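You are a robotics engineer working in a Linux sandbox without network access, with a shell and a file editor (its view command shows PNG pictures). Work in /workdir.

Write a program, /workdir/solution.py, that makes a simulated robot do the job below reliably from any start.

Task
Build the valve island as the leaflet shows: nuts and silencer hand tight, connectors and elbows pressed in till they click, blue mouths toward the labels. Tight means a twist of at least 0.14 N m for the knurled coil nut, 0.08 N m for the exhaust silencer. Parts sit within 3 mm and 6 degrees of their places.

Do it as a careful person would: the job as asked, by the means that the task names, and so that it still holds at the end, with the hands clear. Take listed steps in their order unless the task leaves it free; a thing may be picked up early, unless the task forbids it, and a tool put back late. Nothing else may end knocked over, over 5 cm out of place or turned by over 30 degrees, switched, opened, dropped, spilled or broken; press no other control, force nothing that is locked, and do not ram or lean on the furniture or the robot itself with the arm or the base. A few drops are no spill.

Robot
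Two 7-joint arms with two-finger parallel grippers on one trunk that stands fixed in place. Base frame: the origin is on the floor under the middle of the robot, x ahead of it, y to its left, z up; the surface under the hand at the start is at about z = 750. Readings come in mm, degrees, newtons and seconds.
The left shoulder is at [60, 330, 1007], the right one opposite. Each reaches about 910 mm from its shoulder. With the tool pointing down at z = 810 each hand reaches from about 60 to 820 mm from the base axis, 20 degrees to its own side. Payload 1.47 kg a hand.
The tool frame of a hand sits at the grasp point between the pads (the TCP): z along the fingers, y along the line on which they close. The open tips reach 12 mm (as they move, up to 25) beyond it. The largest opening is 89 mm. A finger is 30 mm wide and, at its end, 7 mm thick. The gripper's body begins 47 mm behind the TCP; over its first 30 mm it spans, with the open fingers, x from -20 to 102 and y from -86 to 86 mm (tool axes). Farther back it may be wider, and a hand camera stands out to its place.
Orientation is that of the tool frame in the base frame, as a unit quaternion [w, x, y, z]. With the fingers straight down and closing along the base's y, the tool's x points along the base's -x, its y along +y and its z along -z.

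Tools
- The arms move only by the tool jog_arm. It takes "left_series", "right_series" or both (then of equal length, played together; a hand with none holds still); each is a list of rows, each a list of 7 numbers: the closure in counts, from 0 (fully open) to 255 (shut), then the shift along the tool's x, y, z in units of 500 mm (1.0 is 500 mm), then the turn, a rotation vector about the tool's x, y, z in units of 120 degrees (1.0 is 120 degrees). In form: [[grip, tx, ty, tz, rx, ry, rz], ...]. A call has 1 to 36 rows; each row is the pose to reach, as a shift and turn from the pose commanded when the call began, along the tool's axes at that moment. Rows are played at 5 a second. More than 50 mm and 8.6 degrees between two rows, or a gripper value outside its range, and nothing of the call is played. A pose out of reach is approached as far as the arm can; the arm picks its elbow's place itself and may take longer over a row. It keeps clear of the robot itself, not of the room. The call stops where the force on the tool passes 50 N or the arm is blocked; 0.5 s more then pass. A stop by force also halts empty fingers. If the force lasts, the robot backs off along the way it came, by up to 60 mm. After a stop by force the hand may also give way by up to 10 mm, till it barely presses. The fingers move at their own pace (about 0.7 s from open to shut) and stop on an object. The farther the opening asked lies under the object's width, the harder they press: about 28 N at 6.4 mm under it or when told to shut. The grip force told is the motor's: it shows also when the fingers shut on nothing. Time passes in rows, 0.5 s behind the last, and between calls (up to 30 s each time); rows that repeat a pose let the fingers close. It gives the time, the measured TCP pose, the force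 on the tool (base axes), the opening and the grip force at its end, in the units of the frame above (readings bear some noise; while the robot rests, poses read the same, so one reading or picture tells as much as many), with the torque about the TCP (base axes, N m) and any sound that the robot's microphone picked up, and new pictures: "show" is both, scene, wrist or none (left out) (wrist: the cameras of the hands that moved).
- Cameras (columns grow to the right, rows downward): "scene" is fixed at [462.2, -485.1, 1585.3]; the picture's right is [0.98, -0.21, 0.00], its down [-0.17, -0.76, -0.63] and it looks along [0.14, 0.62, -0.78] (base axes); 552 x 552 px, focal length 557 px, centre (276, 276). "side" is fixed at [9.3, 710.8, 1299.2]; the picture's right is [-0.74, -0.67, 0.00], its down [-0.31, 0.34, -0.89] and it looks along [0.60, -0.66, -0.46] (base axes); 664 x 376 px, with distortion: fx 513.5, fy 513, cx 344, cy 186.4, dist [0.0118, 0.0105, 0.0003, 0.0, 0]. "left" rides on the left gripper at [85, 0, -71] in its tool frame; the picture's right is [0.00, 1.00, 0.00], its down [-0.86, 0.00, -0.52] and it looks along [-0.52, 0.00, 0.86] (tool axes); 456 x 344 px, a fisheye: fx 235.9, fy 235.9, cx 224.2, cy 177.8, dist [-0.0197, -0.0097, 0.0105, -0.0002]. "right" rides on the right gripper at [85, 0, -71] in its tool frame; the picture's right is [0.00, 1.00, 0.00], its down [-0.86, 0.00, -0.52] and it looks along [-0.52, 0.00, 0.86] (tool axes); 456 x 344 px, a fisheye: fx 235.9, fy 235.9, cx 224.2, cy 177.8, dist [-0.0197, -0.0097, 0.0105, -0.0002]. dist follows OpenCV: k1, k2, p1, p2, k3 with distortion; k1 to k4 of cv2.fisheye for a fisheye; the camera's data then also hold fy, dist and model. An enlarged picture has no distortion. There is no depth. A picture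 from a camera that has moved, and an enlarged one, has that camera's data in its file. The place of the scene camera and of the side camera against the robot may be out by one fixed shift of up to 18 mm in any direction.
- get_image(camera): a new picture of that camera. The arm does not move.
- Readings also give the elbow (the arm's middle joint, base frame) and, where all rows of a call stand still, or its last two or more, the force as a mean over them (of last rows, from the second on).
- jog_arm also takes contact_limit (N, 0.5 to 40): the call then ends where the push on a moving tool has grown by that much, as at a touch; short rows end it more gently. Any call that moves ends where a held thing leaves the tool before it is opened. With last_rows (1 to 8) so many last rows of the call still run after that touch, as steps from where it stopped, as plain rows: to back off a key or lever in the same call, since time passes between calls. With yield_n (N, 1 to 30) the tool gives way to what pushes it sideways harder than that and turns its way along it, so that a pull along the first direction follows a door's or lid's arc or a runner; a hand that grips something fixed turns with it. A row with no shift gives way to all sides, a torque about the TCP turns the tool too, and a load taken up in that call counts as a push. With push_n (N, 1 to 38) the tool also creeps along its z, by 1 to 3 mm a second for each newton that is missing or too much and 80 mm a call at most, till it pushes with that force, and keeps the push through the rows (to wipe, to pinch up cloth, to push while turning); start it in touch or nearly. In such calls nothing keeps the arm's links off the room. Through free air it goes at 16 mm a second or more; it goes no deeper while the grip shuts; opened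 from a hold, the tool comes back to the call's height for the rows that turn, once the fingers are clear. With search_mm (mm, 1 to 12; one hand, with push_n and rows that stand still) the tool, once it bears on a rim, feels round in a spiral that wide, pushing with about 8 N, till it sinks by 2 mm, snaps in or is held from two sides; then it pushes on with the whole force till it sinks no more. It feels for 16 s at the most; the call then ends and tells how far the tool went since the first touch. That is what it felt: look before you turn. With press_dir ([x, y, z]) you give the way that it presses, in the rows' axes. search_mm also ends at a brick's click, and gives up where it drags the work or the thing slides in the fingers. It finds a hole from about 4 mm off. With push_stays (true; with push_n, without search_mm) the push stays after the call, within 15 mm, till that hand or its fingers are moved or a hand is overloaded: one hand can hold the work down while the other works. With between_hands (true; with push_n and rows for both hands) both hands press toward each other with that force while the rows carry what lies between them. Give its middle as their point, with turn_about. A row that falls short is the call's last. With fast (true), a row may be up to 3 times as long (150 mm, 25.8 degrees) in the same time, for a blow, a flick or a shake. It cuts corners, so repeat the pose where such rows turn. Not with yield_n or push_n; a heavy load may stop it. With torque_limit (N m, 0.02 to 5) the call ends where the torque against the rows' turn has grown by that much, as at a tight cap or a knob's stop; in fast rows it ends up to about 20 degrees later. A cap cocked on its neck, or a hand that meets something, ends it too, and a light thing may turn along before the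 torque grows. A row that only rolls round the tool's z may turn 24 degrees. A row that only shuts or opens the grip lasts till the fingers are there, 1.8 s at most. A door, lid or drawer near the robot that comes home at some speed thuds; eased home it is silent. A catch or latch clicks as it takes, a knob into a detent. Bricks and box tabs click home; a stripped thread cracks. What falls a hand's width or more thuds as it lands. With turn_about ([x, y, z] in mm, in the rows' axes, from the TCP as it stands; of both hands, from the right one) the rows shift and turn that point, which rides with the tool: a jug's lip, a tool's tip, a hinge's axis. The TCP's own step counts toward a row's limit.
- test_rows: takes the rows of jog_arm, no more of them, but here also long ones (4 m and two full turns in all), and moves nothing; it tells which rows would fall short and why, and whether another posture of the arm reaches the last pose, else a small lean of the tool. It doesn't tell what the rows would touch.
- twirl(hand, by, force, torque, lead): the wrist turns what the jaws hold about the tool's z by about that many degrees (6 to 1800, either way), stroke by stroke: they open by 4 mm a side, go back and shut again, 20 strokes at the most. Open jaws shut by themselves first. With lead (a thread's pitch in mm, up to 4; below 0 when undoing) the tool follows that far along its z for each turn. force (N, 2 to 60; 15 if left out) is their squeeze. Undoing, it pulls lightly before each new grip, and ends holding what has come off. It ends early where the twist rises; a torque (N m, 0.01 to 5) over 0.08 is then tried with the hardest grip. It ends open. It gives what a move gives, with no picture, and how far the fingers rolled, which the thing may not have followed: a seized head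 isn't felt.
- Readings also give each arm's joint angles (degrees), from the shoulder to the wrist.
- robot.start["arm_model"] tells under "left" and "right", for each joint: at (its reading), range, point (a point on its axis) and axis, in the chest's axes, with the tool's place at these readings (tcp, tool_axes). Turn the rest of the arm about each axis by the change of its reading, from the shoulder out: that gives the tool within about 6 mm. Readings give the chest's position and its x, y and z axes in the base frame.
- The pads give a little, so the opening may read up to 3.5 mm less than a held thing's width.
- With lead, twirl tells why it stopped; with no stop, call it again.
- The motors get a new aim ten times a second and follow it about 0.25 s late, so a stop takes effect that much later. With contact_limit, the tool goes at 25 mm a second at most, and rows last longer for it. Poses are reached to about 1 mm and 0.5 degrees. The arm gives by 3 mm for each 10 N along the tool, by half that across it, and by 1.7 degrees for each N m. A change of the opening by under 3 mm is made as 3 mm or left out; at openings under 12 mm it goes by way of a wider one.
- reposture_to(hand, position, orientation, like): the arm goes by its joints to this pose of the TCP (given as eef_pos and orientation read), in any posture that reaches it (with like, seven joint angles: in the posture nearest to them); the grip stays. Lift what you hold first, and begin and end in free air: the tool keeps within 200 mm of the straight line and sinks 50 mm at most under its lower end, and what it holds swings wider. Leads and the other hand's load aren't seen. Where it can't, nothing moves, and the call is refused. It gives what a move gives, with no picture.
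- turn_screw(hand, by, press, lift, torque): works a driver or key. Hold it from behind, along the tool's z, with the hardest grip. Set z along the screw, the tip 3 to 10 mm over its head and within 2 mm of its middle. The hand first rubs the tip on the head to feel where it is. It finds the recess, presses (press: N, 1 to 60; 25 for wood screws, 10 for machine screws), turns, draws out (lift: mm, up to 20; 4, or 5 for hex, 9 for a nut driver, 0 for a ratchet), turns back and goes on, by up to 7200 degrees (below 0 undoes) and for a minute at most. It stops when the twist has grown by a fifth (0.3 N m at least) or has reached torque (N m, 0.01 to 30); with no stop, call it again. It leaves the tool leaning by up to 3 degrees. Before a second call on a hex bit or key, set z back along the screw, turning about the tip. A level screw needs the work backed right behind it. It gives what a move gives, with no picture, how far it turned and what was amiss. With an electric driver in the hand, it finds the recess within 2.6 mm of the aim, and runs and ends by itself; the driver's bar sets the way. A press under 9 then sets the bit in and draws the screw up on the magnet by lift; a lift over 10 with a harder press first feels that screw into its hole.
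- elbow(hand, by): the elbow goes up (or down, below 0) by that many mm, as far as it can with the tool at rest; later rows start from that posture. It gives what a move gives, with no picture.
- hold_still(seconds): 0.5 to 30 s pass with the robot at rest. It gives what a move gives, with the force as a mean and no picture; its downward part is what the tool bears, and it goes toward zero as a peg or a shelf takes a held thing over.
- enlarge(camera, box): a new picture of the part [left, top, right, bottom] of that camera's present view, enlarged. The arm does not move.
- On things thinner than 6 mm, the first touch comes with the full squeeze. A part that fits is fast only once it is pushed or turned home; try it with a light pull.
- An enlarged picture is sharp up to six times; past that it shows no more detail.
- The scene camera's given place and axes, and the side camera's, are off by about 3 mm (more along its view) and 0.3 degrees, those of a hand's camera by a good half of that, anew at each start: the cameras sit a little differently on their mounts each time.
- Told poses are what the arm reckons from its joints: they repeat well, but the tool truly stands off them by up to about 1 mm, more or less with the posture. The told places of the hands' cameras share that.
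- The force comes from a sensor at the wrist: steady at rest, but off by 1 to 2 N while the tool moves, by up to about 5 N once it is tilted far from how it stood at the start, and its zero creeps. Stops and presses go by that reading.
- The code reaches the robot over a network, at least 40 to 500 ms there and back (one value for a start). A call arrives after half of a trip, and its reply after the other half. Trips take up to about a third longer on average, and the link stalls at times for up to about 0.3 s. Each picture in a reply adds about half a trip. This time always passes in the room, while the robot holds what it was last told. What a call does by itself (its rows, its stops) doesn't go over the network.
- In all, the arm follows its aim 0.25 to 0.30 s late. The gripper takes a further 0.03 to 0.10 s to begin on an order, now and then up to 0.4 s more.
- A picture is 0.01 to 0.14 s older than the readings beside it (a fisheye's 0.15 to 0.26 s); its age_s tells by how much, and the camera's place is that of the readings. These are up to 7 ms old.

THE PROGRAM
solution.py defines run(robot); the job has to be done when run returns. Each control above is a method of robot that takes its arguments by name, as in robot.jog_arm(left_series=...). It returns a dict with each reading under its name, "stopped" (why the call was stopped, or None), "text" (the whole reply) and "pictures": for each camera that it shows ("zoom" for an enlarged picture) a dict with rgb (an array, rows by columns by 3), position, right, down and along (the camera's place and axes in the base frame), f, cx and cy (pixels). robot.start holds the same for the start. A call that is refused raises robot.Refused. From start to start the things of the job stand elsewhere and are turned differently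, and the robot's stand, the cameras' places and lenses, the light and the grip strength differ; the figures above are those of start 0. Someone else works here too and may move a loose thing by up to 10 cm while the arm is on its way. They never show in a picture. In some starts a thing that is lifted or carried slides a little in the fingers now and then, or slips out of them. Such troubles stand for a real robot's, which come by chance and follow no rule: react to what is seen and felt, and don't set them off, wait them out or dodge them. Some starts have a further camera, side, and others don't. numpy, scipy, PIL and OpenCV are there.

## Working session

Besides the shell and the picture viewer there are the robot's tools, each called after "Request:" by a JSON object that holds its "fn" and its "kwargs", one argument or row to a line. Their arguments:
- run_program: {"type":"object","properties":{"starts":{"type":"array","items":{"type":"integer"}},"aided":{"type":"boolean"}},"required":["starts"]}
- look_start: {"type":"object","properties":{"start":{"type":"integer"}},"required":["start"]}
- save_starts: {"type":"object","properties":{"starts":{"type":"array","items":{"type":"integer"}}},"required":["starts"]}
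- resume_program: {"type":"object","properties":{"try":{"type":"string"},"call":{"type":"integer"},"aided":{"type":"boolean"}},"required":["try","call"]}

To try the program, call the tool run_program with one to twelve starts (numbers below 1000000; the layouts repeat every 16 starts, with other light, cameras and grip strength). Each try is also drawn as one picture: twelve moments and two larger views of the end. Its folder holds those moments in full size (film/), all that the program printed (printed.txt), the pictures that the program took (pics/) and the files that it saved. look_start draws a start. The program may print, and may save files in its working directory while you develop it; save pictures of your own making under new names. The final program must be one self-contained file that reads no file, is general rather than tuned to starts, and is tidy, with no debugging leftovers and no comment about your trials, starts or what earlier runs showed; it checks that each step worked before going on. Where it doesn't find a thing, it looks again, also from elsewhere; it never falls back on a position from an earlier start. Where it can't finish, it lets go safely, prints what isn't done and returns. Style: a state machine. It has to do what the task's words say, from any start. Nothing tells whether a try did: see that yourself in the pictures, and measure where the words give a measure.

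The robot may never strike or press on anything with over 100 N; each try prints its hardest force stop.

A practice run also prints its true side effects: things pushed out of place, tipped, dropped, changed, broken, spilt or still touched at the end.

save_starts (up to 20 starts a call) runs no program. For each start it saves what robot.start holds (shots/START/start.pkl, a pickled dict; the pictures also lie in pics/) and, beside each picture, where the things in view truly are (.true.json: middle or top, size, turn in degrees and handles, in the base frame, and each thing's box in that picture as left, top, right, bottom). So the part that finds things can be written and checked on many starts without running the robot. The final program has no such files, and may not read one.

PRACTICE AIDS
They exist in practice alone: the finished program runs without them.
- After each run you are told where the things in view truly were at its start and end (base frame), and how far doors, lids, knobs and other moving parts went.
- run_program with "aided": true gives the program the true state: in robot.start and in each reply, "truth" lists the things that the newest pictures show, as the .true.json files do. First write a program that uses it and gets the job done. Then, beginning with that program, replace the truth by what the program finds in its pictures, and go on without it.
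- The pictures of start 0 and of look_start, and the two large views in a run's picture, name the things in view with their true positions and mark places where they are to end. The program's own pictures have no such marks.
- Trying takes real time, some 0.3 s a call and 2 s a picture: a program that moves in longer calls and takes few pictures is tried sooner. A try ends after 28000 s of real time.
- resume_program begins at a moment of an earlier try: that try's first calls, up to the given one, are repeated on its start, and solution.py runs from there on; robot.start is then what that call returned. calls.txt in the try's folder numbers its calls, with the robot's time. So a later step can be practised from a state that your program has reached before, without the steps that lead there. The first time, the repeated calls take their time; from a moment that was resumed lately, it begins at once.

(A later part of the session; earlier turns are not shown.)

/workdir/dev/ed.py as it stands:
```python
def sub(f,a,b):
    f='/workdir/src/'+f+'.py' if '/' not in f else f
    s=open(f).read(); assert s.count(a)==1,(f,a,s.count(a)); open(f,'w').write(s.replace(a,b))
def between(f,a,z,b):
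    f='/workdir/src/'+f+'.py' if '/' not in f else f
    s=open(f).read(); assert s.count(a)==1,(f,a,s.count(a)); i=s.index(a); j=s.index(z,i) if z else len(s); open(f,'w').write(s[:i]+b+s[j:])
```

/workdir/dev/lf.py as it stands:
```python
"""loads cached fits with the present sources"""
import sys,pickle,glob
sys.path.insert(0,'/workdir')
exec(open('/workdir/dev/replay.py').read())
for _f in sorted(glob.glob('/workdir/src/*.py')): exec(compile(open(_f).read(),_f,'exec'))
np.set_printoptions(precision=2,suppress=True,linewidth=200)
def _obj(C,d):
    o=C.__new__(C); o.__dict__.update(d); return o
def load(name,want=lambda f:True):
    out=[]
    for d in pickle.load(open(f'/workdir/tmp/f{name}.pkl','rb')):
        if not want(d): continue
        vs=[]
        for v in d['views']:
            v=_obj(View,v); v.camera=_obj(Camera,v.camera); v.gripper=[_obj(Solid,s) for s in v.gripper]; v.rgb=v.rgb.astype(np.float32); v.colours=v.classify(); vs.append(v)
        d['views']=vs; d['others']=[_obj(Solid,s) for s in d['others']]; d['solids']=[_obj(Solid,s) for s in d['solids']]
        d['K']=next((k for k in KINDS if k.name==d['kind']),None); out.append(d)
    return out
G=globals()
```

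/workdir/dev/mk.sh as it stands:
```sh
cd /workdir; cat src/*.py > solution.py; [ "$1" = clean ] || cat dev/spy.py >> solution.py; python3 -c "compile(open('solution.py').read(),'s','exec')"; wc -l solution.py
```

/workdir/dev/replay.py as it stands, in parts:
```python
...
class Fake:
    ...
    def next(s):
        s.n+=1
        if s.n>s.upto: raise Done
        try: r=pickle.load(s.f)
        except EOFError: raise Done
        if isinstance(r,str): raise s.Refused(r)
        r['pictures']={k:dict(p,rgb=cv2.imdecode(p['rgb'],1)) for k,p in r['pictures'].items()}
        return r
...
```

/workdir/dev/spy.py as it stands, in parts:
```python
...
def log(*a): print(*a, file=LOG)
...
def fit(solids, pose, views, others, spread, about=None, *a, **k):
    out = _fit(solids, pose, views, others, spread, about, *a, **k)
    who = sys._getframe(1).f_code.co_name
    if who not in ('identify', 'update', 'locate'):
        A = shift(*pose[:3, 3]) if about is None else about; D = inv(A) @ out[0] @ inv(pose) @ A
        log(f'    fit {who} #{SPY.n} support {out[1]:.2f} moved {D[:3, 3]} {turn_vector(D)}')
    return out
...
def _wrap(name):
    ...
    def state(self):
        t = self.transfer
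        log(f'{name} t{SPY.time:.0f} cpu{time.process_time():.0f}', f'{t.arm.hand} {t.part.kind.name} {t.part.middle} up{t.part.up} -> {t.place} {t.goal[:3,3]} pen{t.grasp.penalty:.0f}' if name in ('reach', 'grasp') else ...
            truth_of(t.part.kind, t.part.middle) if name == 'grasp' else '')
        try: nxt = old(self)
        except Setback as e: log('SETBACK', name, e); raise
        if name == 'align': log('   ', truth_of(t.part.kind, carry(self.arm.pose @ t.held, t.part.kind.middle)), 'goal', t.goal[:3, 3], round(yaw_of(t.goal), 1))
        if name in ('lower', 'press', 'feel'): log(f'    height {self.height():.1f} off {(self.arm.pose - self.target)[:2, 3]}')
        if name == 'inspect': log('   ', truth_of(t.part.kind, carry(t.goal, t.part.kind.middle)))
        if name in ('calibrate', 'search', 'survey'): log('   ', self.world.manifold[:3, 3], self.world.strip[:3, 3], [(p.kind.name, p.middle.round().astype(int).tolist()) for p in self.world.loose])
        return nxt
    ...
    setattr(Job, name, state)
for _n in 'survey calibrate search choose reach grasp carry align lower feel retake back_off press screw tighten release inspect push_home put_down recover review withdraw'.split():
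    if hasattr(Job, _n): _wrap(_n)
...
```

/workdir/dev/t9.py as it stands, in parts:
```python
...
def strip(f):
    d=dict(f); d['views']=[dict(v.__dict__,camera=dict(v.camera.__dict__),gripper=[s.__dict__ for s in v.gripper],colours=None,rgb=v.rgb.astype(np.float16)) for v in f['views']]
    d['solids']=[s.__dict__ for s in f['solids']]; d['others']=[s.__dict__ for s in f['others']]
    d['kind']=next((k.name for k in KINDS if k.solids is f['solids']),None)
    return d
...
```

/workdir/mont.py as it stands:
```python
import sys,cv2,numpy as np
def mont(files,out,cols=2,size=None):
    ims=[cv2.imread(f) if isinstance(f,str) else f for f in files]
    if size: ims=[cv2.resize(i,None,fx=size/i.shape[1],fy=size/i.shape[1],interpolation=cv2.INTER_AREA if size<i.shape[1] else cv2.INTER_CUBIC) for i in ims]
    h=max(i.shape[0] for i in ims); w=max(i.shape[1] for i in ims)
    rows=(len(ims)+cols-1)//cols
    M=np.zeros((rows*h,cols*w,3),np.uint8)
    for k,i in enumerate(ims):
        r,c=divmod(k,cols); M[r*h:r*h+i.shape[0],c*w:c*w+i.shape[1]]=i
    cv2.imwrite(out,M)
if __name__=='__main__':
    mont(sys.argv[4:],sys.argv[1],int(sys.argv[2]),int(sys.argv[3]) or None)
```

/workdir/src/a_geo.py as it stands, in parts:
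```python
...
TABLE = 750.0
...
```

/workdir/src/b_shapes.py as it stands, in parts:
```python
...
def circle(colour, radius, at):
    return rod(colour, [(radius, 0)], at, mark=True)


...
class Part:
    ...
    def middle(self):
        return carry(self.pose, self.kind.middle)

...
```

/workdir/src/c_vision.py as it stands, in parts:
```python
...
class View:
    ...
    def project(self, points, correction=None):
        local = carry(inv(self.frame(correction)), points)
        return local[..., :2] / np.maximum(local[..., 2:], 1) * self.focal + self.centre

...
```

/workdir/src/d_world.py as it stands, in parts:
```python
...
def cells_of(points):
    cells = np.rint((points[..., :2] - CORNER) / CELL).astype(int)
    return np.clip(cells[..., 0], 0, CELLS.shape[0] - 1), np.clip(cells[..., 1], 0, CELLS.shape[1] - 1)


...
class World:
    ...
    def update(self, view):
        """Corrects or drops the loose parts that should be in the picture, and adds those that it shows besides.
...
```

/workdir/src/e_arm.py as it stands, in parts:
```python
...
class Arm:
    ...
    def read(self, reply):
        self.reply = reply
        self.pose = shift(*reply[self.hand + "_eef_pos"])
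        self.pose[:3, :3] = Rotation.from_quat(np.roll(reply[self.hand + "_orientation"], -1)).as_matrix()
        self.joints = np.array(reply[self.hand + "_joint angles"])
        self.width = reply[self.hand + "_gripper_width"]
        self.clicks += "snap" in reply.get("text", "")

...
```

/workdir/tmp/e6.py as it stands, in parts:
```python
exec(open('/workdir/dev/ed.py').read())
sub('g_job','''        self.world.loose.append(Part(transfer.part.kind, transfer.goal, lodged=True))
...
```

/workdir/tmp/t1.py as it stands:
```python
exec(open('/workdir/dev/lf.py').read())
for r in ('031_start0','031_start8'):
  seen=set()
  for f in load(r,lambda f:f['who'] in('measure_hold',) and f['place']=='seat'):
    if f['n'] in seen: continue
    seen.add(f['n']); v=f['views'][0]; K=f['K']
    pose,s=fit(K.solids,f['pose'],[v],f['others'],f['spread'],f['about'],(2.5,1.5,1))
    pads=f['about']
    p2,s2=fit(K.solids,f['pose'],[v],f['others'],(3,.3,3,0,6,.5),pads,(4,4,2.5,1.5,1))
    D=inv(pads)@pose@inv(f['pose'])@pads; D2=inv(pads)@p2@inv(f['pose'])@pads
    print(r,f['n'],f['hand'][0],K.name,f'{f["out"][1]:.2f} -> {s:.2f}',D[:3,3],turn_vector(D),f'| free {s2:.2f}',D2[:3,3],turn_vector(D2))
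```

```bash
cd /workdir && python3 - <<'E'
exec(open('/workdir/dev/ed.py').read())
sub('/workdir/dev/spy.py',"'survey calibrate search choose reach grasp carry align lower feel retake back_off press screw tighten release inspect push_home put_down recover review withdraw'","'survey calibrate search look_closer choose reach shove grasp carry align lower feel back_off press screw release inspect put_down recover review withdraw'")
sub('/workdir/dev/spy.py',"if who not in ('identify', 'update', 'locate'):","if who not in ('identify', 'update', 'locate', 'judge'):")
sub('/workdir/dev/spy.py',"if name in ('calibrate', 'search', 'survey'): log('   ', self.world.manifold[:3, 3], self.world.strip[:3, 3], [(p.kind.name, p.middle.round().astype(int).tolist()) for p in self.world.loose])","if name in ('calibrate', 'search', 'survey', 'look_closer', 'shove'): log('   ', self.world.manifold[:3, 3], self.world.strip[:3, 3], [(p.kind.name + '*' * p.lodged, p.middle.round().astype(int).tolist()) for p in self.world.loose], 'riddles', [r.round().tolist() for r in self.riddles])")
E
sh dev/mk.sh; cat dev/replay.py; awk 'length>124{print FILENAME": "FNR": "length}' src/*.py; grep -n "^calibrate\|^choose\|^survey" runs/037_start103/log.txt | head -3; sed -n 1,100p runs/037_start103/log.txt | cut -c1-150
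```

```text
1939 solution.py
"""replay(run) re-runs that run's own solution on its recorded replies; FITS collects the calls of fit."""
import sys,os,pickle,glob,copy
sys.path.insert(0,'/workdir')
import numpy as np, cv2
from mont import mont
class Done(BaseException): pass
class Fake:
    replay=True
    class Refused(Exception): pass
    def __init__(s,d,upto): s.f=open(d+'/replies.pkl','rb'); s.n=-1; s.upto=upto; s.start=s.next()
    def next(s):
        s.n+=1
        if s.n>s.upto: raise Done
        try: r=pickle.load(s.f)
        except EOFError: raise Done
        if isinstance(r,str): raise s.Refused(r)
        r['pictures']={k:dict(p,rgb=cv2.imdecode(p['rgb'],1)) for k,p in r['pictures'].items()}
        return r
    def __getattr__(s,n): return lambda **k: s.next()
def replay(run,upto=10**6,G=None,want=lambda who,n:True):
    d=glob.glob(f'/workdir/runs/{run}*')[0]; G=G if G is not None else {}; os.chdir('/workdir/tmp')
    exec(compile(open(d+'/solution.py').read(),d+'/solution.py','exec'),G)
    FITS=[]; inner=G['_fit']
    def hook(solids,pose,views,others,spread,about=None,*a,**k):
        out=inner(solids,pose,views,others,spread,about,*a,**k); who=sys._getframe(2).f_code.co_name
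        if who not in('identify','update','locate') and want(who,G['SPY'].n):
            vs=[copy.copy(v) for v in views]
            for v in vs: v.gripper=list(v.gripper); v.camera=copy.deepcopy(v.camera)
            FITS.append(dict(who=who,n=G['SPY'].n,solids=solids,pose=pose,views=vs,others=others,spread=spread,about=about,out=out,truth=getattr(G['SPY'],'last_truth',None)))
        return out
    G['_fit']=hook
    try: G['run'](Fake(d,upto))
    except Done: pass
    os.chdir('/workdir'); return FITS
def overlay(G,v,solids,others,scale=2,crop=True,reach=4):
    im=cv2.resize(np.uint8(np.clip((v.rgb/255)**0.7*255,0,255))[...,::-1],None,fx=scale,fy=scale,interpolation=cv2.INTER_CUBIC)
    p,n,i,o=G['outline'](v,solids,others,3); px=v.project(p); off,cl=G['find_edges'](v,px,n,i,o,reach)
    for q,f,c in zip((px+.5)*scale-.5,off,cl):
        cv2.circle(im,tuple((q*16).round().astype(int)),14,(0,255,0) if abs(f)<1.2 and c>.4 else (0,0,255) if c>.4 else (255,0,255),-1,cv2.LINE_AA,4)
    if crop and len(px):
        c=(px.min(0)+px.max(0))/2*scale; r=(px.max(0)-px.min(0)).max()/2*scale+20
        im=cv2.getRectSubPix(im,(int(2*r),int(2*r)),tuple(map(float,c)))
    return im
src/f_plan.py: 271: 125
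1:survey t0 cpu1  
12:calibrate t50 cpu15  
42:choose t132 cpu22  
survey t0 cpu1  
    #1 rep r t3 r2 [ 397.  -241.4 1101.8] F[0.2, -0.3, -0.3] M0.0 w88.8/0.0 J[47, -30, -24, 120, -11, 85, -64]  
    #2 rep r t5 r2 [ 375.9 -265.4 1110.5] F[0.5, -0.2, -0.2] M0.0 w88.8/0.1 J[11, -29, 0, 121, 0, 88, 12]  
    #7 rep r t12 r1 [ 511.  -265.  1089.3] F[0.1, -0.6, 0.1] M0.01 w88.8/0.2 J[10, -16, -1, 118, -3, 64, 10]  
    #12 rep r t19 r1 [ 652.4 -265.1 1076.3] F[0.3, -0.7, -0.1] M0.06 w88.8/0.1 J[8, 2, -1, 108, -6, 41, 10]  
    #17 rep r t26 r2 [ 304.5 -444.  1018. ] F[0.0, -0.2, -0.2] M0.01 w88.8/0.0 J[-25, -42, 0, 144, 0, 78, 10]  
    #18 rep l t29 r2 [ 406.1  276.2 1091.5] F[-0.5, 0.2, 0.1] M0.0 w88.8/0.2 J[42, -30, -25, 122, -12, 84, -69]  
    #19 rep l t32 r2 [ 376.6  264.9 1110.1] F[-0.3, 0.5, 0.0] M0.0 w88.8/0.0 J[11, -29, 0, 121, 0, 89, 12]  
    #24 rep l t39 r1 [ 510.9  265.1 1089.5] F[-0.5, 0.0, -0.6] M0.0 w88.8/0.1 J[10, -16, 0, 118, -3, 64, 10]  
    #29 rep l t46 r1 [ 651.9  264.8 1077.3] F[-1.0, 0.4, -0.2] M-0.02 w88.8/0.1 J[8, 1, -1, 109, -6, 40, 11]  
    [ 555.9 -113.7  782. ] [ 677.3 -259.9  772. ] [('nut', [430, -12, 756]), ('elbow', [421, 57, 757]), ('connector', [449, -288, 761]), ('nut', [758,
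calibrate t50 cpu15  
    #34 rep l t67 r11 [539.1 -56.4 971.6] F[-0.4, 0.5, -0.3] M0.0 w88.8/0.0 J[38, 29, 1, 77, -1, 74, 99]  
    #37 rep l t73 r2 [530.2  -2.9 972.3] F[-0.3, 0.3, -0.3] M0.0 w88.8/0.1 J[34, 20, 2, 90, -1, 70, -4]  
    #40 rep l t79 r3 [584.2  -3.1 971.9] F[-0.4, 0.5, -0.2] M0.0 w88.8/0.1 J[33, 31, -1, 74, 1, 75, -108]  
    #43 rep l t85 r2 [ 651.5  335.4 1076.9] F[-0.3, 0.4, -0.4] M-0.03 w88.8/0.1 J[4, 0, -4, 110, 1, 40, -1]  
    #44 jog l t87 r2 [ 651.7  334.9 1076.8] F[-0.7, 0.4, -0.4] M-0.04 w0.0/19.3 J[4, 0, -4, 110, 0, 40, -1]  
    #47 jog l t92 r1 [ 651.7  334.9 1076.8] F[-0.8, 0.4, -0.3] M-0.04 w88.8/0.1 J[4, 0, -4, 110, 0, 40, -1]  
    fit <genexpr> #47 support 0.44 moved [ 0.9  0.1 -1.8] [0.  0.  0.8]
    fit <genexpr> #47 support 0.54 moved [ 1.   0.1 -1.8] [0.  0.  0.8]
    fit calibrate_camera #47 support 0.86 moved [-0.6 -0.8 -0.1] [ 0.  0. -0.]
    fit calibrate_camera #47 support 0.93 moved [-0.7 -0.6  0. ] [-0. -0. -0.]
    fit calibrate_camera #47 support 0.85 moved [-0.  -0.  -0.2] [0.  0.  0.1]
    fit calibrate_camera #47 support 0.91 moved [-0.  -0.1  0. ] [-0. -0. -0.]
    #48 rep l t96 r3 [ 304.5  444.3 1017.8] F[-0.9, 0.3, -0.3] M0.0 w88.8/0.0 J[-25, -42, 0, 144, 0, 78, -1]  
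    #49 rep r t100 r2 [543.8   2.8 972.7] F[0.1, -0.1, -0.5] M0.0 w88.8/0.0 J[34, 23, 1, 86, 0, 71, 95]  
    #52 rep r t106 r3 [528.8 -38.2 972.2] F[0.3, -0.1, 0.2] M-0.01 w88.8/0.1 J[31, 16, 1, 96, 0, 68, 12]  
    #55 rep r t113 r2 [588.  -49.3 971.6] F[-0.1, -0.1, -0.1] M-0.01 w88.8/0.1 J[26, 25, 2, 82, -1, 72, -111]  
    #58 rep r t119 r2 [ 652.3 -334.9 1076.8] F[0.1, -0.4, -0.7] M0.03 w88.8/0.0 J[5, 0, -6, 110, 0, 39, -1]  
    #59 jog r t121 r2 [ 652.4 -334.9 1077. ] F[0.1, -0.5, -0.7] M0.04 w0.0/22.7 J[5, 0, -6, 110, 0, 39, -1]  
    #62 jog r t125 r1 [ 652.4 -334.9 1077. ] F[0.1, -0.4, -0.6] M0.03 w88.8/0.0 J[5, 0, -6, 110, 0, 39, -1]  
    fit <genexpr> #62 support 0.56 moved [ 1.   1.2 -1.8] [0.  0.  0.1]
    fit <genexpr> #62 support 0.48 moved [ 1.   1.1 -1.8] [0.  0.  0.1]
    fit calibrate_camera #62 support 0.87 moved [-0.3 -1.6 -0.1] [ 0.   0.  -0.1]
    fit calibrate_camera #62 support 0.93 moved [0.3 0.1 0. ] [-0.  0.  0.]
    fit calibrate_camera #62 support 0.87 moved [-0.   0.  -0.1] [ 0.  0. -0.]
    fit calibrate_camera #62 support 0.94 moved [ 0.  0. -0.] [-0.  0.  0.]
    #63 rep r t130 r2 [ 644.7 -187.7  921.7] F[0.3, -0.3, 0.0] M-0.01 w88.8/0.1 J[12, 28, 2, 87, -1, 65, -6]  
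    fit <genexpr> #65 support 0.89 moved [ 2.7 -1.4  0.3] [0. 0. 0.]
    fit <genexpr> #65 support 0.97 moved [ 2.7 -1.5  0.2] [0. 0. 0.]
    [561.9  61.2 782. ] [679.7 -93.3 772. ] [('nut', [430, -14, 756]), ('elbow', [420, 54, 757]), ('connector', [452, -289, 761]), ('nut', [757, 54, 7
choose t132 cpu22  
reach t132 cpu22 left coil [632.4 147.7 765. ] up[0. 0. 1.] -> seat [561.9  61.2 782. ] pen0 
    #66 rep r t136 r2 [ 304.8 -444.2 1017.7] F[0.2, -0.1, 0.1] M-0.01 w88.8/0.1 J[-25, -42, 0, 144, 0, 78, -6]  
    #67 jog l t138 r1 [ 305.1  444.2 1017.4] F[-0.3, 0.5, -0.7] M-0.01 w29.6/0.0 J[-25, -42, 0, 144, 0, 78, -1]  
    #68 rep l t141 r2 [627.9 132.6 844.6] F[-0.5, 0.2, -0.4] M-0.01 w29.6/0.1 J[18, 32, 1, 93, -1, 55, 94]  
grasp t143 cpu23 left coil [633.2 149.7 765. ] up[0. 0. 1.] -> seat [561.9  61.2 782. ] pen0 TRUTH [633.0, 149.0, 765.0] yaw -17.0 tilt 0 z [750.0, 78
    #71 jog l t146 r1 [628.8 135.1 829.7] F[-0.5, 0.8, -0.1] M-0.01 w29.6/0.0 J[18, 34, 1, 94, -1, 52, 93]  
    #72 jog l t149 r2 [628.7 135.4 785.1] F[-0.1, 0.4, -0.2] M-0.01 w29.6/0.1 J[18, 38, 1, 95, -1, 47, 93] {'contact_limit': 5.0} 
    #73 jog l t150 r2 [628.7 135.4 785.5] F[-0.5, 0.3, -0.1] M-0.01 w22.1/28.1 J[18, 38, 1, 95, -1, 47, 93]  
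    #74 jog l t152 r1 [629.1 135.6 802.8] F[-0.2, 0.1, -0.5] M-0.01 w22.1/27.6 J[18, 36, 1, 95, -1, 49, 93] {'contact_limit': 12} 
carry t152 cpu23  
    #75 jog l t154 r1 [629.7 135.5 836.2] F[-0.4, 0.6, -0.9] M-0.01 w22.1/28.1 J[18, 33, 1, 94, 0, 53, 93]  
    #76 rep l t156 r2 [561.5  60.8 885.6] F[-0.4, -0.2, -0.8] M-0.01 w22.1/27.8 J[27, 23, 1, 100, 0, 57, 29]  
    #77 jog l t158 r1 [561.9  60.6 875.4] F[-0.3, 0.2, -1.2] M-0.01 w22.1/27.8 J[27, 24, 1, 101, 0, 55, 29]  
align t158 cpu23  
    fit measure_hold #79 support 0.83 moved [-0.9  0.1  0.5] [ 0.   0.  -0.1]
    fit measure_seat #79 support 0.82 moved [ 0.1 -0.1 -0.2] [ 0.   0.  -0.1]
    TRUTH [576.0, 61.0, 855.0] yaw -90.0 tilt 0 z [840.0, 870.0] vs [576.   60.6 854.5] goal [562.   61.1 781.8] -90.0
lower t160 cpu24  
    #80 jog l t162 r1 [562.9  61.3 860.6] F[-0.2, 0.0, -0.6] M-0.01 w22.1/27.8 J[27, 25, 1, 101, 0, 53, 28]  
    #81 jog l t170 r7 [562.7  61.2 817.6] F[-0.5, 0.9, 1.3] M-0.01 w22.1/27.7 J[27, 29, 1, 103, -1, 48, 28] {'contact_limit': 10.0} 
    height -0.3 off [-0.1 -0. ]
release t170 cpu24  
    #82 jog l t172 r2 [562.7  61.4 816.6] F[0.0, 0.6, -0.1] M-0.01 w30.0/0.0 J[27, 29, 1, 103, -1, 48, 28]  
    #83 jog l t174 r2 [562.6  61.3 866.7] F[0.0, 0.4, -0.1] M-0.01 w30.0/0.1 J[27, 25, 1, 101, -1, 54, 28]  
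inspect t174 cpu24  
    fit measure_seat #85 support 0.82 moved [ 0.1 -0.1  0.1] [0.  0.  0.1]
    fit sits_well #85 support 0.78 moved [-0.5 -0.1 -0.9] [ 0.   0.2 -0.2]
    TRUTH [577.0, 62.0, 797.0] yaw -90.0 tilt 0 z [782.0, 812.0] vs [576.9  61.1 796.8]
choose t176 cpu24  
reach t176 cpu24 left coil [434.6 136.7 765. ] up[0. 0. 1.] -> seat [562.2  16.1 782. ] pen0 
    #86 jog l t178 r1 [562.6  61.3 866.5] F[0.0, 0.4, -0.2] M-0.01 w30.0/0.1 J[27, 25, 1, 101, -1, 54, 28]  
    #87 rep l t181 r2 [428.7 150.4 844.7] F[-0.6, 0.5, 0.0] M-0.01 w30.0/0.0 J[23, 0, 3, 140, 0, 40, -42]  
grasp t183 cpu25 left coil [435.1 135.4 765. ] up[0. 0. 1.] -> seat [562.2  16.1 782. ] pen0 TRUTH [436.0, 136.0, 765.0] yaw -157.0 tilt 0 z [750.0, 7
    #90 jog l t186 r1 [428.6 149.  830. ] F[-0.1, 0.5, -0.3] M-0.01 w30.0/0.0 J[23, 2, 3, 140, 0, 38, -41]  
    #91 jog l t188 r2 [429.  149.7 784.7] F[-0.3, -0.1, -0.3] M0.0 w30.0/0.0 J[23, 9, 3, 141, -1, 30, -41] {'contact_limit': 5.0} 
    #92 jog l t190 r1 [429.  149.7 784.8] F[0.0, 0.0, -0.2] M0.0 w22.1/27.5 J[23, 8, 3, 141, 0, 30, -41]  
    #93 jog l t192 r2 [429.3 149.4 803.2] F[-0.5, 0.3, -0.7] M-0.01 w22.1/28.1 J[23, 6, 3, 141, 0, 33, -41] {'contact_limit': 12} 
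carry t192 cpu25  
    #94 jog l t194 r2 [428.5 149.4 850.2] F[0.0, 0.3, -0.9] M-0.01 w22.1/28.0 J[23, -1, 3, 139, 0, 42, -42]  
    #95 rep l t196 r3 [562.1  15.6 875.4] F[-0.5, 0.2, -0.5] M-0.01 w22.1/27.5 J[32, 28, 0, 94, 0, 58, 32]  
align t196 cpu25  
    fit measure_hold #97 support 0.81 moved [-0.5  0.4  0.8] [ 0. -0.  0.]
    fit measure_seat #97 support 0.69 moved [-0.2 -0.1 -0.2] [ 0.  0. -0.]
    TRUTH [577.0, 16.0, 855.0] yaw -90.0 tilt 0 z [840.0, 870.0] vs [576.7  15.7 854.5] goal [562.   16.  781.8] -90.0
lower t198 cpu25  
    #98 jog l t201 r2 [562.1  15.8 860.7] F[-0.4, 0.1, -0.9] M-0.01 w22.1/27.6 J[32, 29, 0, 95, 0, 56, 32]  
    #99 jog l t209 r8 [562.1  16.2 817.3] F[-1.2, 0.9, 2.3] M0.01 w22.1/27.7 J[32, 33, 0, 97, 0, 50, 32] {'contact_limit': 10.0} 
    height -0.1 off [ 0.1 -0.1]
release t209 cpu25  
    #100 jog l t211 r2 [562.1  16.3 816. ] F[-0.1, 0.1, 0.0] M0.0 w30.0/0.1 J[32, 33, 0, 97, 0, 50, 32]  
    #101 jog l t213 r1 [561.6  16.7 865.9] F[-0.3, 0.2, -0.5] M0.0 w30.0/0.1 J[32, 29, 0, 95, 0, 56, 32]  
inspect t213 cpu25  
    fit measure_seat #103 support 0.69 moved [ 0.  -0.1 -0.1] [0.  0.  0.1]
    fit sits_well #103 support 0.71 moved [-0.3  0.4 -1. ] [-0.1  0.2  0.2]
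    TRUTH [577.0, 17.0, 797.0] yaw -90.0 tilt 0 z [782.0, 812.0] vs [576.9  16.  796.8]
choose t215 cpu26  
reach t215 cpu26 left coil [580.9 232.2 765. ] up[0. 0. 1.] -> seat [562.1 -29.2 782. ] pen0 
    #104 jog l t217 r1 [561.7  16.7 865.9] F[-0.2, 0.2, -0.4] M0.0 w30.0/0.0 J[32, 29, 0, 95, 0, 56, 32]  
```

```bash
cd /workdir && ls tmp/*.pkl tmp/*.py; cat dev/t1.py; cat dev/drop.py; cat tmp/t16.py
```

```text
tmp/S108.pkl
tmp/S110.pkl
tmp/S97.pkl
tmp/S99.pkl
tmp/W0.pkl
tmp/W10.pkl
tmp/W11.pkl
tmp/W12.pkl
tmp/W13.pkl
tmp/W14.pkl
tmp/W2.pkl
tmp/W4.pkl
tmp/W5.pkl
tmp/W7.pkl
tmp/W8.pkl
tmp/W9.pkl
tmp/e1.py
tmp/e2.py
tmp/e3.py
tmp/e4.py
tmp/e5.py
tmp/e6.py
tmp/f029.pkl
tmp/f030_start2.pkl
tmp/f030_start4.pkl
tmp/f030_start5.pkl
tmp/f030_start7.pkl
tmp/f030_start8.pkl
tmp/f031_start0.pkl
tmp/f031_start10.pkl
tmp/f031_start8.pkl
tmp/f035_start5.pkl
tmp/f036_start13.pkl
tmp/f036_start2.pkl
tmp/f037_start100.pkl
tmp/f037_start103.pkl
tmp/f037_start105.pkl
tmp/f037_start107.pkl
tmp/p031_start0.pkl
tmp/p031_start8.pkl
tmp/t1.py
tmp/t10.py
tmp/t11.py
tmp/t12.py
tmp/t13.py
tmp/t14.py
tmp/t15.py
tmp/t16.py
tmp/t2.py
tmp/t3.py
tmp/t4.py
tmp/t5.py
tmp/t6.py
tmp/t7.py
tmp/t8.py
tmp/t9.py
tmp/w0.pkl
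tmp/w10.pkl
tmp/w11.pkl
tmp/w12.pkl
tmp/w13.pkl
tmp/w14.pkl
tmp/w2.pkl
tmp/w4.pkl
tmp/w5.pkl
tmp/w7.pkl
tmp/w8.pkl
tmp/w9.pkl
exec(open('/workdir/dev/vis0.py').read())
class Cam:
    def __init__(s): s.table=np.array([-.46,-.14,4.7],'f4'); s.correction=np.eye(4)
def views(s):
    D=pickle.load(open(f'/workdir/runs/025_start{s}/data.pkl','rb')); cams={'left':Cam(),'right':Cam()}
    V=[View(d['pic'],d['tool'],88.9,cams[d['hand']]) for d in D]
    for v,d in zip(V,D): v.name=d['hand']+d['name']; v.truth=d['truth']; v.raw=d['pic']['rgb']
    return V
PAL=np.array([[0,110,0],[0,0,0],[255,255,255],[0,0,255],[255,0,0],[0,255,255],[30,90,160]],'f4')
def show(v): return (v.colours@PAL).astype('u1')
def draw(v,solids,others=[],im=None,col=(255,0,255)):
    im=v.raw[...,::-1].copy() if im is None else im
    p=outline(v,solids,others,3)[0]
    for q in v.project(p): cv2.circle(im,tuple((q*16).round().astype(int)),8,col,-1,cv2.LINE_AA,4)
    return im
if __name__=='__main__':
    ims=[]
    for s in [2,7,10,12,13,8]:
        V=views(s); ims+=[V[4].raw[...,::-1],show(V[4]),V[14].raw[...,::-1],show(V[14])]
    mont(ims,'/workdir/tmp/m.png',6,310)

import copy
def sv(v): return dict(v.__dict__,camera=copy.deepcopy(v.camera.__dict__),gripper=[s.__dict__ for s in v.gripper],colours=None,rgb=np.uint8(np.clip(v.rgb+.5,0,255)))
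def run(robot):
    global SPY, JOB
    SPY = Spy(robot); J = JOB = Job(SPY); rng = np.random.default_rng(int(robot.start['left_eef_pos'][0]*10+robot.start['pictures']['left']['rgb'].sum()%1000)); OUT=[]
    arm=J.arms[1]
    try:
        c=np.array([3.,0,0]); rows=[np.r_[c-carry(turn(a*Z),c)+Z*a/360,0,0,a] for a in (23.5,47,70.5)]
        log('ECC',arm.play(rows,torque_limit=0.16),arm.reply['text'][:300])
    except SPY.Refused as e: log('ECC refused',e)
    W=J.world
    def until(state,stop):
        while state and not stop(state): state=state()
        return state
    def fit_coils(n): until(J.choose,lambda s:s.__name__=='choose' and sum(x.filled for x in W.slots)>=n)
    until(J.survey,lambda s:s.__name__=='choose')
    dropped=[]
    def drop(kind,spot=None):
        J.slot=next(s for s in W.slots if s.kind is not kind); J.transfers=0; J.failed_picks=[]
        pl=J.planner(); J.transfer=pl.plan([p for p in W.loose if p.kind is kind and not W.is_on_manifold(p) and norm(p.middle-W.middle)<480],(pl.clear_away,))
        if not J.transfer: return
        try:
            s=until(J.reach,lambda s:s.__name__ in('carry','choose','withdraw'))
            if s.__name__!='carry': return
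            t=J.transfer; arm=J.arm
            spot=carry(W.manifold,[rng.uniform(-20,200),rng.uniform(-45,45),0]) if spot is None else spot
            for yaw in rng.permutation(np.arange(0,360,30)):
                goal=shift(*spot[:2],PLATE_TOP+rng.uniform(68,85))@turn(yaw*Z)@kind.resting(t.part.up); tool=goal@inv(t.held)
                if arm.postures([tool])[1][0]: break
            else: raise Setback('no pose')
            J.go(tool); way=inv(arm.aim)[:3,:3]@np.r_[rng.uniform(-8,8,2),0]
            arm.opening=t.grasp.opening+8; arm.play([np.r_[way*k,0,0,0] for k in (1,2,3)]); J.holding=False
            arm.lift(60); dropped.append((kind.name,spot))
        except (Setback,SPY.Refused) as e:
            log('DROP failed',e); J.arm.grip(60); J.holding=False; J.arm.lift(70)
    def views(n):
        J.use_nearest(W.middle); J.arm.grip(WIDEST)
        for point,half,height in [(W.middle,160,220)]+[(d[1],80,180) for d in dropped[-n:]]:
            try: vs=J.views_round(point,half,3,height)
            except Setback as e: log('VIEWS failed',e); continue
            OUT.append(dict(views=[sv(v) for v in vs],point=point,half=half,truth=SPY.last_truth,manifold=W.manifold,fixture=W.fixture,strip=W.strip,table=np.packbits(W.table),
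               leaflet=[s.__dict__ for s in W.leaflet],filled=[s.filled for s in W.slots],loose=[(p.kind.name,p.pose) for p in W.loose],dropped=list(dropped)))
        pickle.dump(OUT,open('drops.pkl','wb'))
    def at(k,n): return carry(W.manifold,[-20+220*(k+rng.uniform(.1,.9))/n,rng.uniform(-45,45),0])
    if W.manifold[0,3]>590 or abs(W.manifold[1,3]-162)<10:
        fit_coils(1)
        for k in range(3): drop(COIL,at(k+.6,3.6)); views(1)
        groups=[(NUT,NUT),(NUT,NUT),(SILENCER,ELBOW),(CONNECTOR,CONNECTOR)]
    else:
        fit_coils(4)
        groups=[(CONNECTOR,NUT),(ELBOW,NUT),(CONNECTOR,SILENCER),(ELBOW,NUT),(CONNECTOR,NUT),(ELBOW,CONNECTOR)]
    for g in groups:
        for k,kind in zip(rng.permutation(2),g): drop(kind,at(k,2))
        views(2)
    log('END')
exec(open('/workdir/tmp/t12.py').read().split("if __name__")[0])
cv2.setNumThreads(1)
for r in sys.argv[1:]:
    d=[d for d in drops('038_start'+r) if d['half']==160][-1]; w=world_of(d); t0=time.time()
    f=f'/workdir/tmp/S{r}.pkl'
    if os.path.exists(f): w.loose=[Part(KN[n],p,l) for n,p,l in pickle.load(open(f,'rb'))]
    else:
        w.examine(d['views'],d['point']); print(r,time.time()-t0); compare(w,d,140); pickle.dump([(p.kind.name,p.pose,p.lodged) for p in w.loose],open(f,'wb'))
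    R=Fake(f'/workdir/runs/038_start{r}',10); arms=[Arm(R,h) for h in('left','right')]
    every=[p for p in w.loose if norm(p.middle-w.middle)<170]
    for nuts in (0,1):
      for s in w.slots:
        if s.kind is NUT: s.filled=bool(nuts) and all(x.filled for x in w.slots[:4])
      if nuts and not w.slots[4].filled: break
      for p in every:
        if nuts and not w.is_on_manifold(p): continue
        w.loose=[p]; t0=time.time(); seat=next(s for s in w.slots[::-1] if s.kind is p.kind).seat
        t=Planner(w,arms,arms[1],w.manifold@seat,[]).plan([p])
        print(r,nuts,p.kind.name,carry(inv(w.manifold),p.middle).round(),p.pose[2,:3].round(1),'L'*int(p.lodged),'->',t and (t.place,round(t.grasp.penalty),t.grasp.opening,(inv(w.manifold)[:3,:3]@(t.goal-p.pose)[:3,3]).round().tolist() if t.place=='aside' else ''),round(time.time()-t0))
```

```bash
cd /workdir && cat > tmp/t17.py <<'E'
"""replays a 037 run with the present program; the strip's single view is repeated"""
import sys,os,glob,re,time
sys.path.insert(0,'/workdir/dev'); sys.path.insert(0,'/workdir')
from replay import *
cv2.setNumThreads(1)
d=glob.glob('/workdir/runs/'+sys.argv[1]+'*')[0]; os.makedirs('/workdir/tmp/r'+sys.argv[1],exist_ok=True); os.chdir('/workdir/tmp/r'+sys.argv[1]); G={}
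exec(compile(open('/workdir/solution.py').read(),'/workdir/solution.py','exec'),G)
vr=G['Job'].views_round
def views_round(s,point,half,height):
    if height==170:
        arm=s.arm; j=arm.joints
        old=s.travel; s.travel=lambda joints: None
        while True:
            r=F.next()
            if r['pictures']: break
            arm.read(r); arm.aim=arm.pose
        s.travel=old
        v=G['View'](r['pictures']['zoom'],arm.pose,arm.width,arm.camera)
        return [v,v,v]
    return vr(s,point,half,height)
G['Job'].views_round=views_round
F=Fake(d,int(sys.argv[2]))
try: G['run'](F)
except Done: pass
E
(time python3 tmp/t17.py 037_start103 2000) 2>&1 | tail -8 & (time python3 tmp/t17.py 037_start107 2000) 2>&1 | tail -8; wait; for r in 103 107; do grep -E "^(survey|calibrate|choose|SETBACK|END|search)|riddles" tmp/r037_start$r/log.txt | head -8 | cut -c1-900; done
```

```text
  File "/workdir/solution.py", line 1040, in look
    return View(reply["pictures"]["zoom"], self.pose, self.width, self.camera)
                ~~~~~~~~~~~~~~~~~^^^^^^^^
KeyError: 'zoom'

real	1m8.788s
user	1m5.407s
sys	0m0.701s
  File "/workdir/solution.py", line 1040, in look
    return View(reply["pictures"]["zoom"], self.pose, self.width, self.camera)
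                ~~~~~~~~~~~~~~~~~^^^^^^^^
KeyError: 'zoom'

real	1m52.436s
user	2m6.478s
sys	0m0.833s
survey t0 cpu1  
    [ 555.9 -113.6  782. ] [ 677.3 -259.9  772. ] [('nut', [430, -12, 756]), ('elbow', [421, 57, 757]), ('connector', [449, -288, 761]), ('nut', [758, 56, 756]), ('elbow', [755, -130, 757]), ('coil', [436, 138, 765]), ('elbow', [639, 81, 757]), ('silencer', [680, 11, 758]), ('elbow', [538, -268, 757]), ('connector', [723, -271, 761]), ('connector', [683, -388, 761]), ('connector', [756, -219, 761]), ('coil', [470, 240, 765]), ('coil', [634, 150, 765]), ('coil', [582, 235, 765]), ('nut', [606, 347, 756]), ('nut', [535, 282, 756])] riddles [[552.0, -90.0, 760.0], [952.0, -455.0, 760.0], [593.0, -36.0, 760.0], [593.0, -84.0, 760.0], [706.0, 606.0, 760.0], [666.0, 606.0, 760.0], [624.0, 607.0, 760.0], [578.0, 607.0, 760.0], [884.0, 360.0, 760.0], [894.0, 606.0, 760.0], [851.0, 607.0, 760.0], [808.0, 607.0, 760.0], [721.0, 606.0, 760.0], [680.0, 607.0, 760.0]]
calibrate t50 cpu23  
    [561.9  61.2 782. ] [679.7 -93.3 772. ] [('nut', [430, -15, 756]), ('elbow', [420, 54, 757]), ('connector', [452, -289, 761]), ('nut', [757, 54, 756]), ('elbow', [757, -131, 757]), ('coil', [435, 137, 765]), ('elbow', [638, 79, 757]), ('silencer', [679, 9, 758]), ('elbow', [541, -270, 757]), ('connector', [726, -273, 761]), ('connector', [683, -388, 761]), ('connector', [759, -220, 761]), ('coil', [470, 240, 765]), ('coil', [632, 148, 765]), ('coil', [581, 232, 765]), ('nut', [606, 347, 756]), ('nut', [534, 281, 756])] riddles [[552.0, -90.0, 760.0], [952.0, -455.0, 760.0], [593.0, -36.0, 760.0], [593.0, -84.0, 760.0], [706.0, 606.0, 760.0], [666.0, 606.0, 760.0], [624.0, 607.0, 760.0], [578.0, 607.0, 760.0], [884.0, 360.0, 760.0], [894.0, 606.0, 760.0], [851.0, 607.0, 760.0],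 [808.0, 607.0, 760.0], [721.0, 606.0, 760.0], [680.0, 607.0, 760.0]]
choose t125 cpu52  
choose t176 cpu55  
choose t215 cpu57  
choose t271 cpu60  
survey t0 cpu1  
    [610.7  12.  782. ] [ 734.3 -311.4  772. ] [('connector', [475, -93, 761]), ('elbow', [440, -214, 757]), ('connector', [430, -288, 761]), ('nut', [544, 83, 756]), ('elbow', [510, -151, 757]), ('connector', [677, -392, 761]), ('connector', [668, -312, 761]), ('elbow', [613, -283, 757]), ('nut', [758, -70, 756]), ('silencer', [799, -247, 758]), ('coil', [442, 206, 765]), ('coil', [730, 98, 765]), ('coil', [636, 164, 765]), ('elbow', [745, -10, 757]), ('coil', [742, 182, 765]), ('nut', [574, 173, 756]), ('nut', [643, 284, 756]), ('silencer', [944, 619, 770])] riddles [[673.0, 28.0, 760.0], [677.0, -14.0, 760.0], [389.0, 556.0, 760.0], [578.0, 33.0, 760.0], [783.0, 179.0, 760.0], [931.0, 307.0, 760.0], [880.0, 555.0, 760.0], [837.0, 556.0, 760.0], [691.0, 555.0, 760.0]]
calibrate t40 cpu21  
    [612.7  12.7 782. ] [ 730.9 -141.9  772. ] [('connector', [477, -94, 761]), ('elbow', [439, -212, 757]), ('connector', [430, -288, 761]), ('nut', [545, 84, 756]), ('elbow', [509, -150, 757]), ('connector', [676, -388, 761]), ('connector', [667, -309, 761]), ('elbow', [610, -282, 757]), ('nut', [761, -70, 756]), ('silencer', [796, -245, 758]), ('coil', [442, 206, 765]), ('coil', [731, 98, 765]), ('coil', [636, 164, 765]), ('elbow', [748, -11, 757]), ('coil', [742, 182, 765]), ('nut', [575, 172, 756]), ('nut', [643, 284, 756]), ('silencer', [944, 619, 770]), ('elbow*', [662, -105, 769])] riddles [[673.0, 28.0, 760.0], [677.0, -14.0, 760.0], [389.0, 556.0, 760.0], [578.0, 33.0, 760.0], [783.0, 179.0, 760.0], [931.0, 307.0, 760.0], [880.0, 555.0, 760.0], [837.0, 556.0, 760.0], [691.0, 555.0, 760.0]]
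choose t100 cpu62  
choose t145 cpu63  
choose t180 cpu66  
```

```bash
cd /workdir && cat > tmp/t18.py <<'E'
"""keeps the world and the views of a 037 run after survey and calibrate"""
src=open('/workdir/tmp/t17.py').read().split("F=Fake")[0]; exec(src)
VS=[]
lk=G['Arm'].look
def look(s,*a):
    v=lk(s,*a); VS.append(v); return v
G['Arm'].look=look
def choose(s): raise Done
G['Job'].choose=choose
F=Fake(d,2000)
try: G['run'](F)
except Done: pass
globals().update({k:v for k,v in G.items() if k[0]!='_'})
w=JOB.world
m=np.uint8(w.table)*120+np.uint8(w.ground>TABLE)*100
m=cv2.cvtColor(m,cv2.COLOR_GRAY2BGR)
for r in JOB.riddles: i,j=cells_of(r); cv2.circle(m,(int(j),int(i)),4,(0,0,255),-1)
for p in w.loose: i,j=cells_of(p.middle); cv2.circle(m,(int(j),int(i)),4,(0,255,0),-1)
def im(v):
    a=np.uint8(np.clip(v.rgb,0,255))[...,::-1].copy()
    for r in JOB.riddles: cv2.circle(a,tuple(v.project(r).astype(int).tolist()),6,(0,0,255),1)
    for p in w.loose:
        if p.lodged or p.middle[1]>500: cv2.circle(a,tuple(v.project(p.middle).astype(int).tolist()),16,(255,0,255),1)
    return a
mont([m[::-1,::-1].copy()]+[im(v) for v in VS[6:12]]+[im(v) for v in VS[12:15]+VS[16:19]],'/workdir/tmp/m.png',4,420)
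E
python3 tmp/t18.py 037_start107
```

```text
(no output)
```

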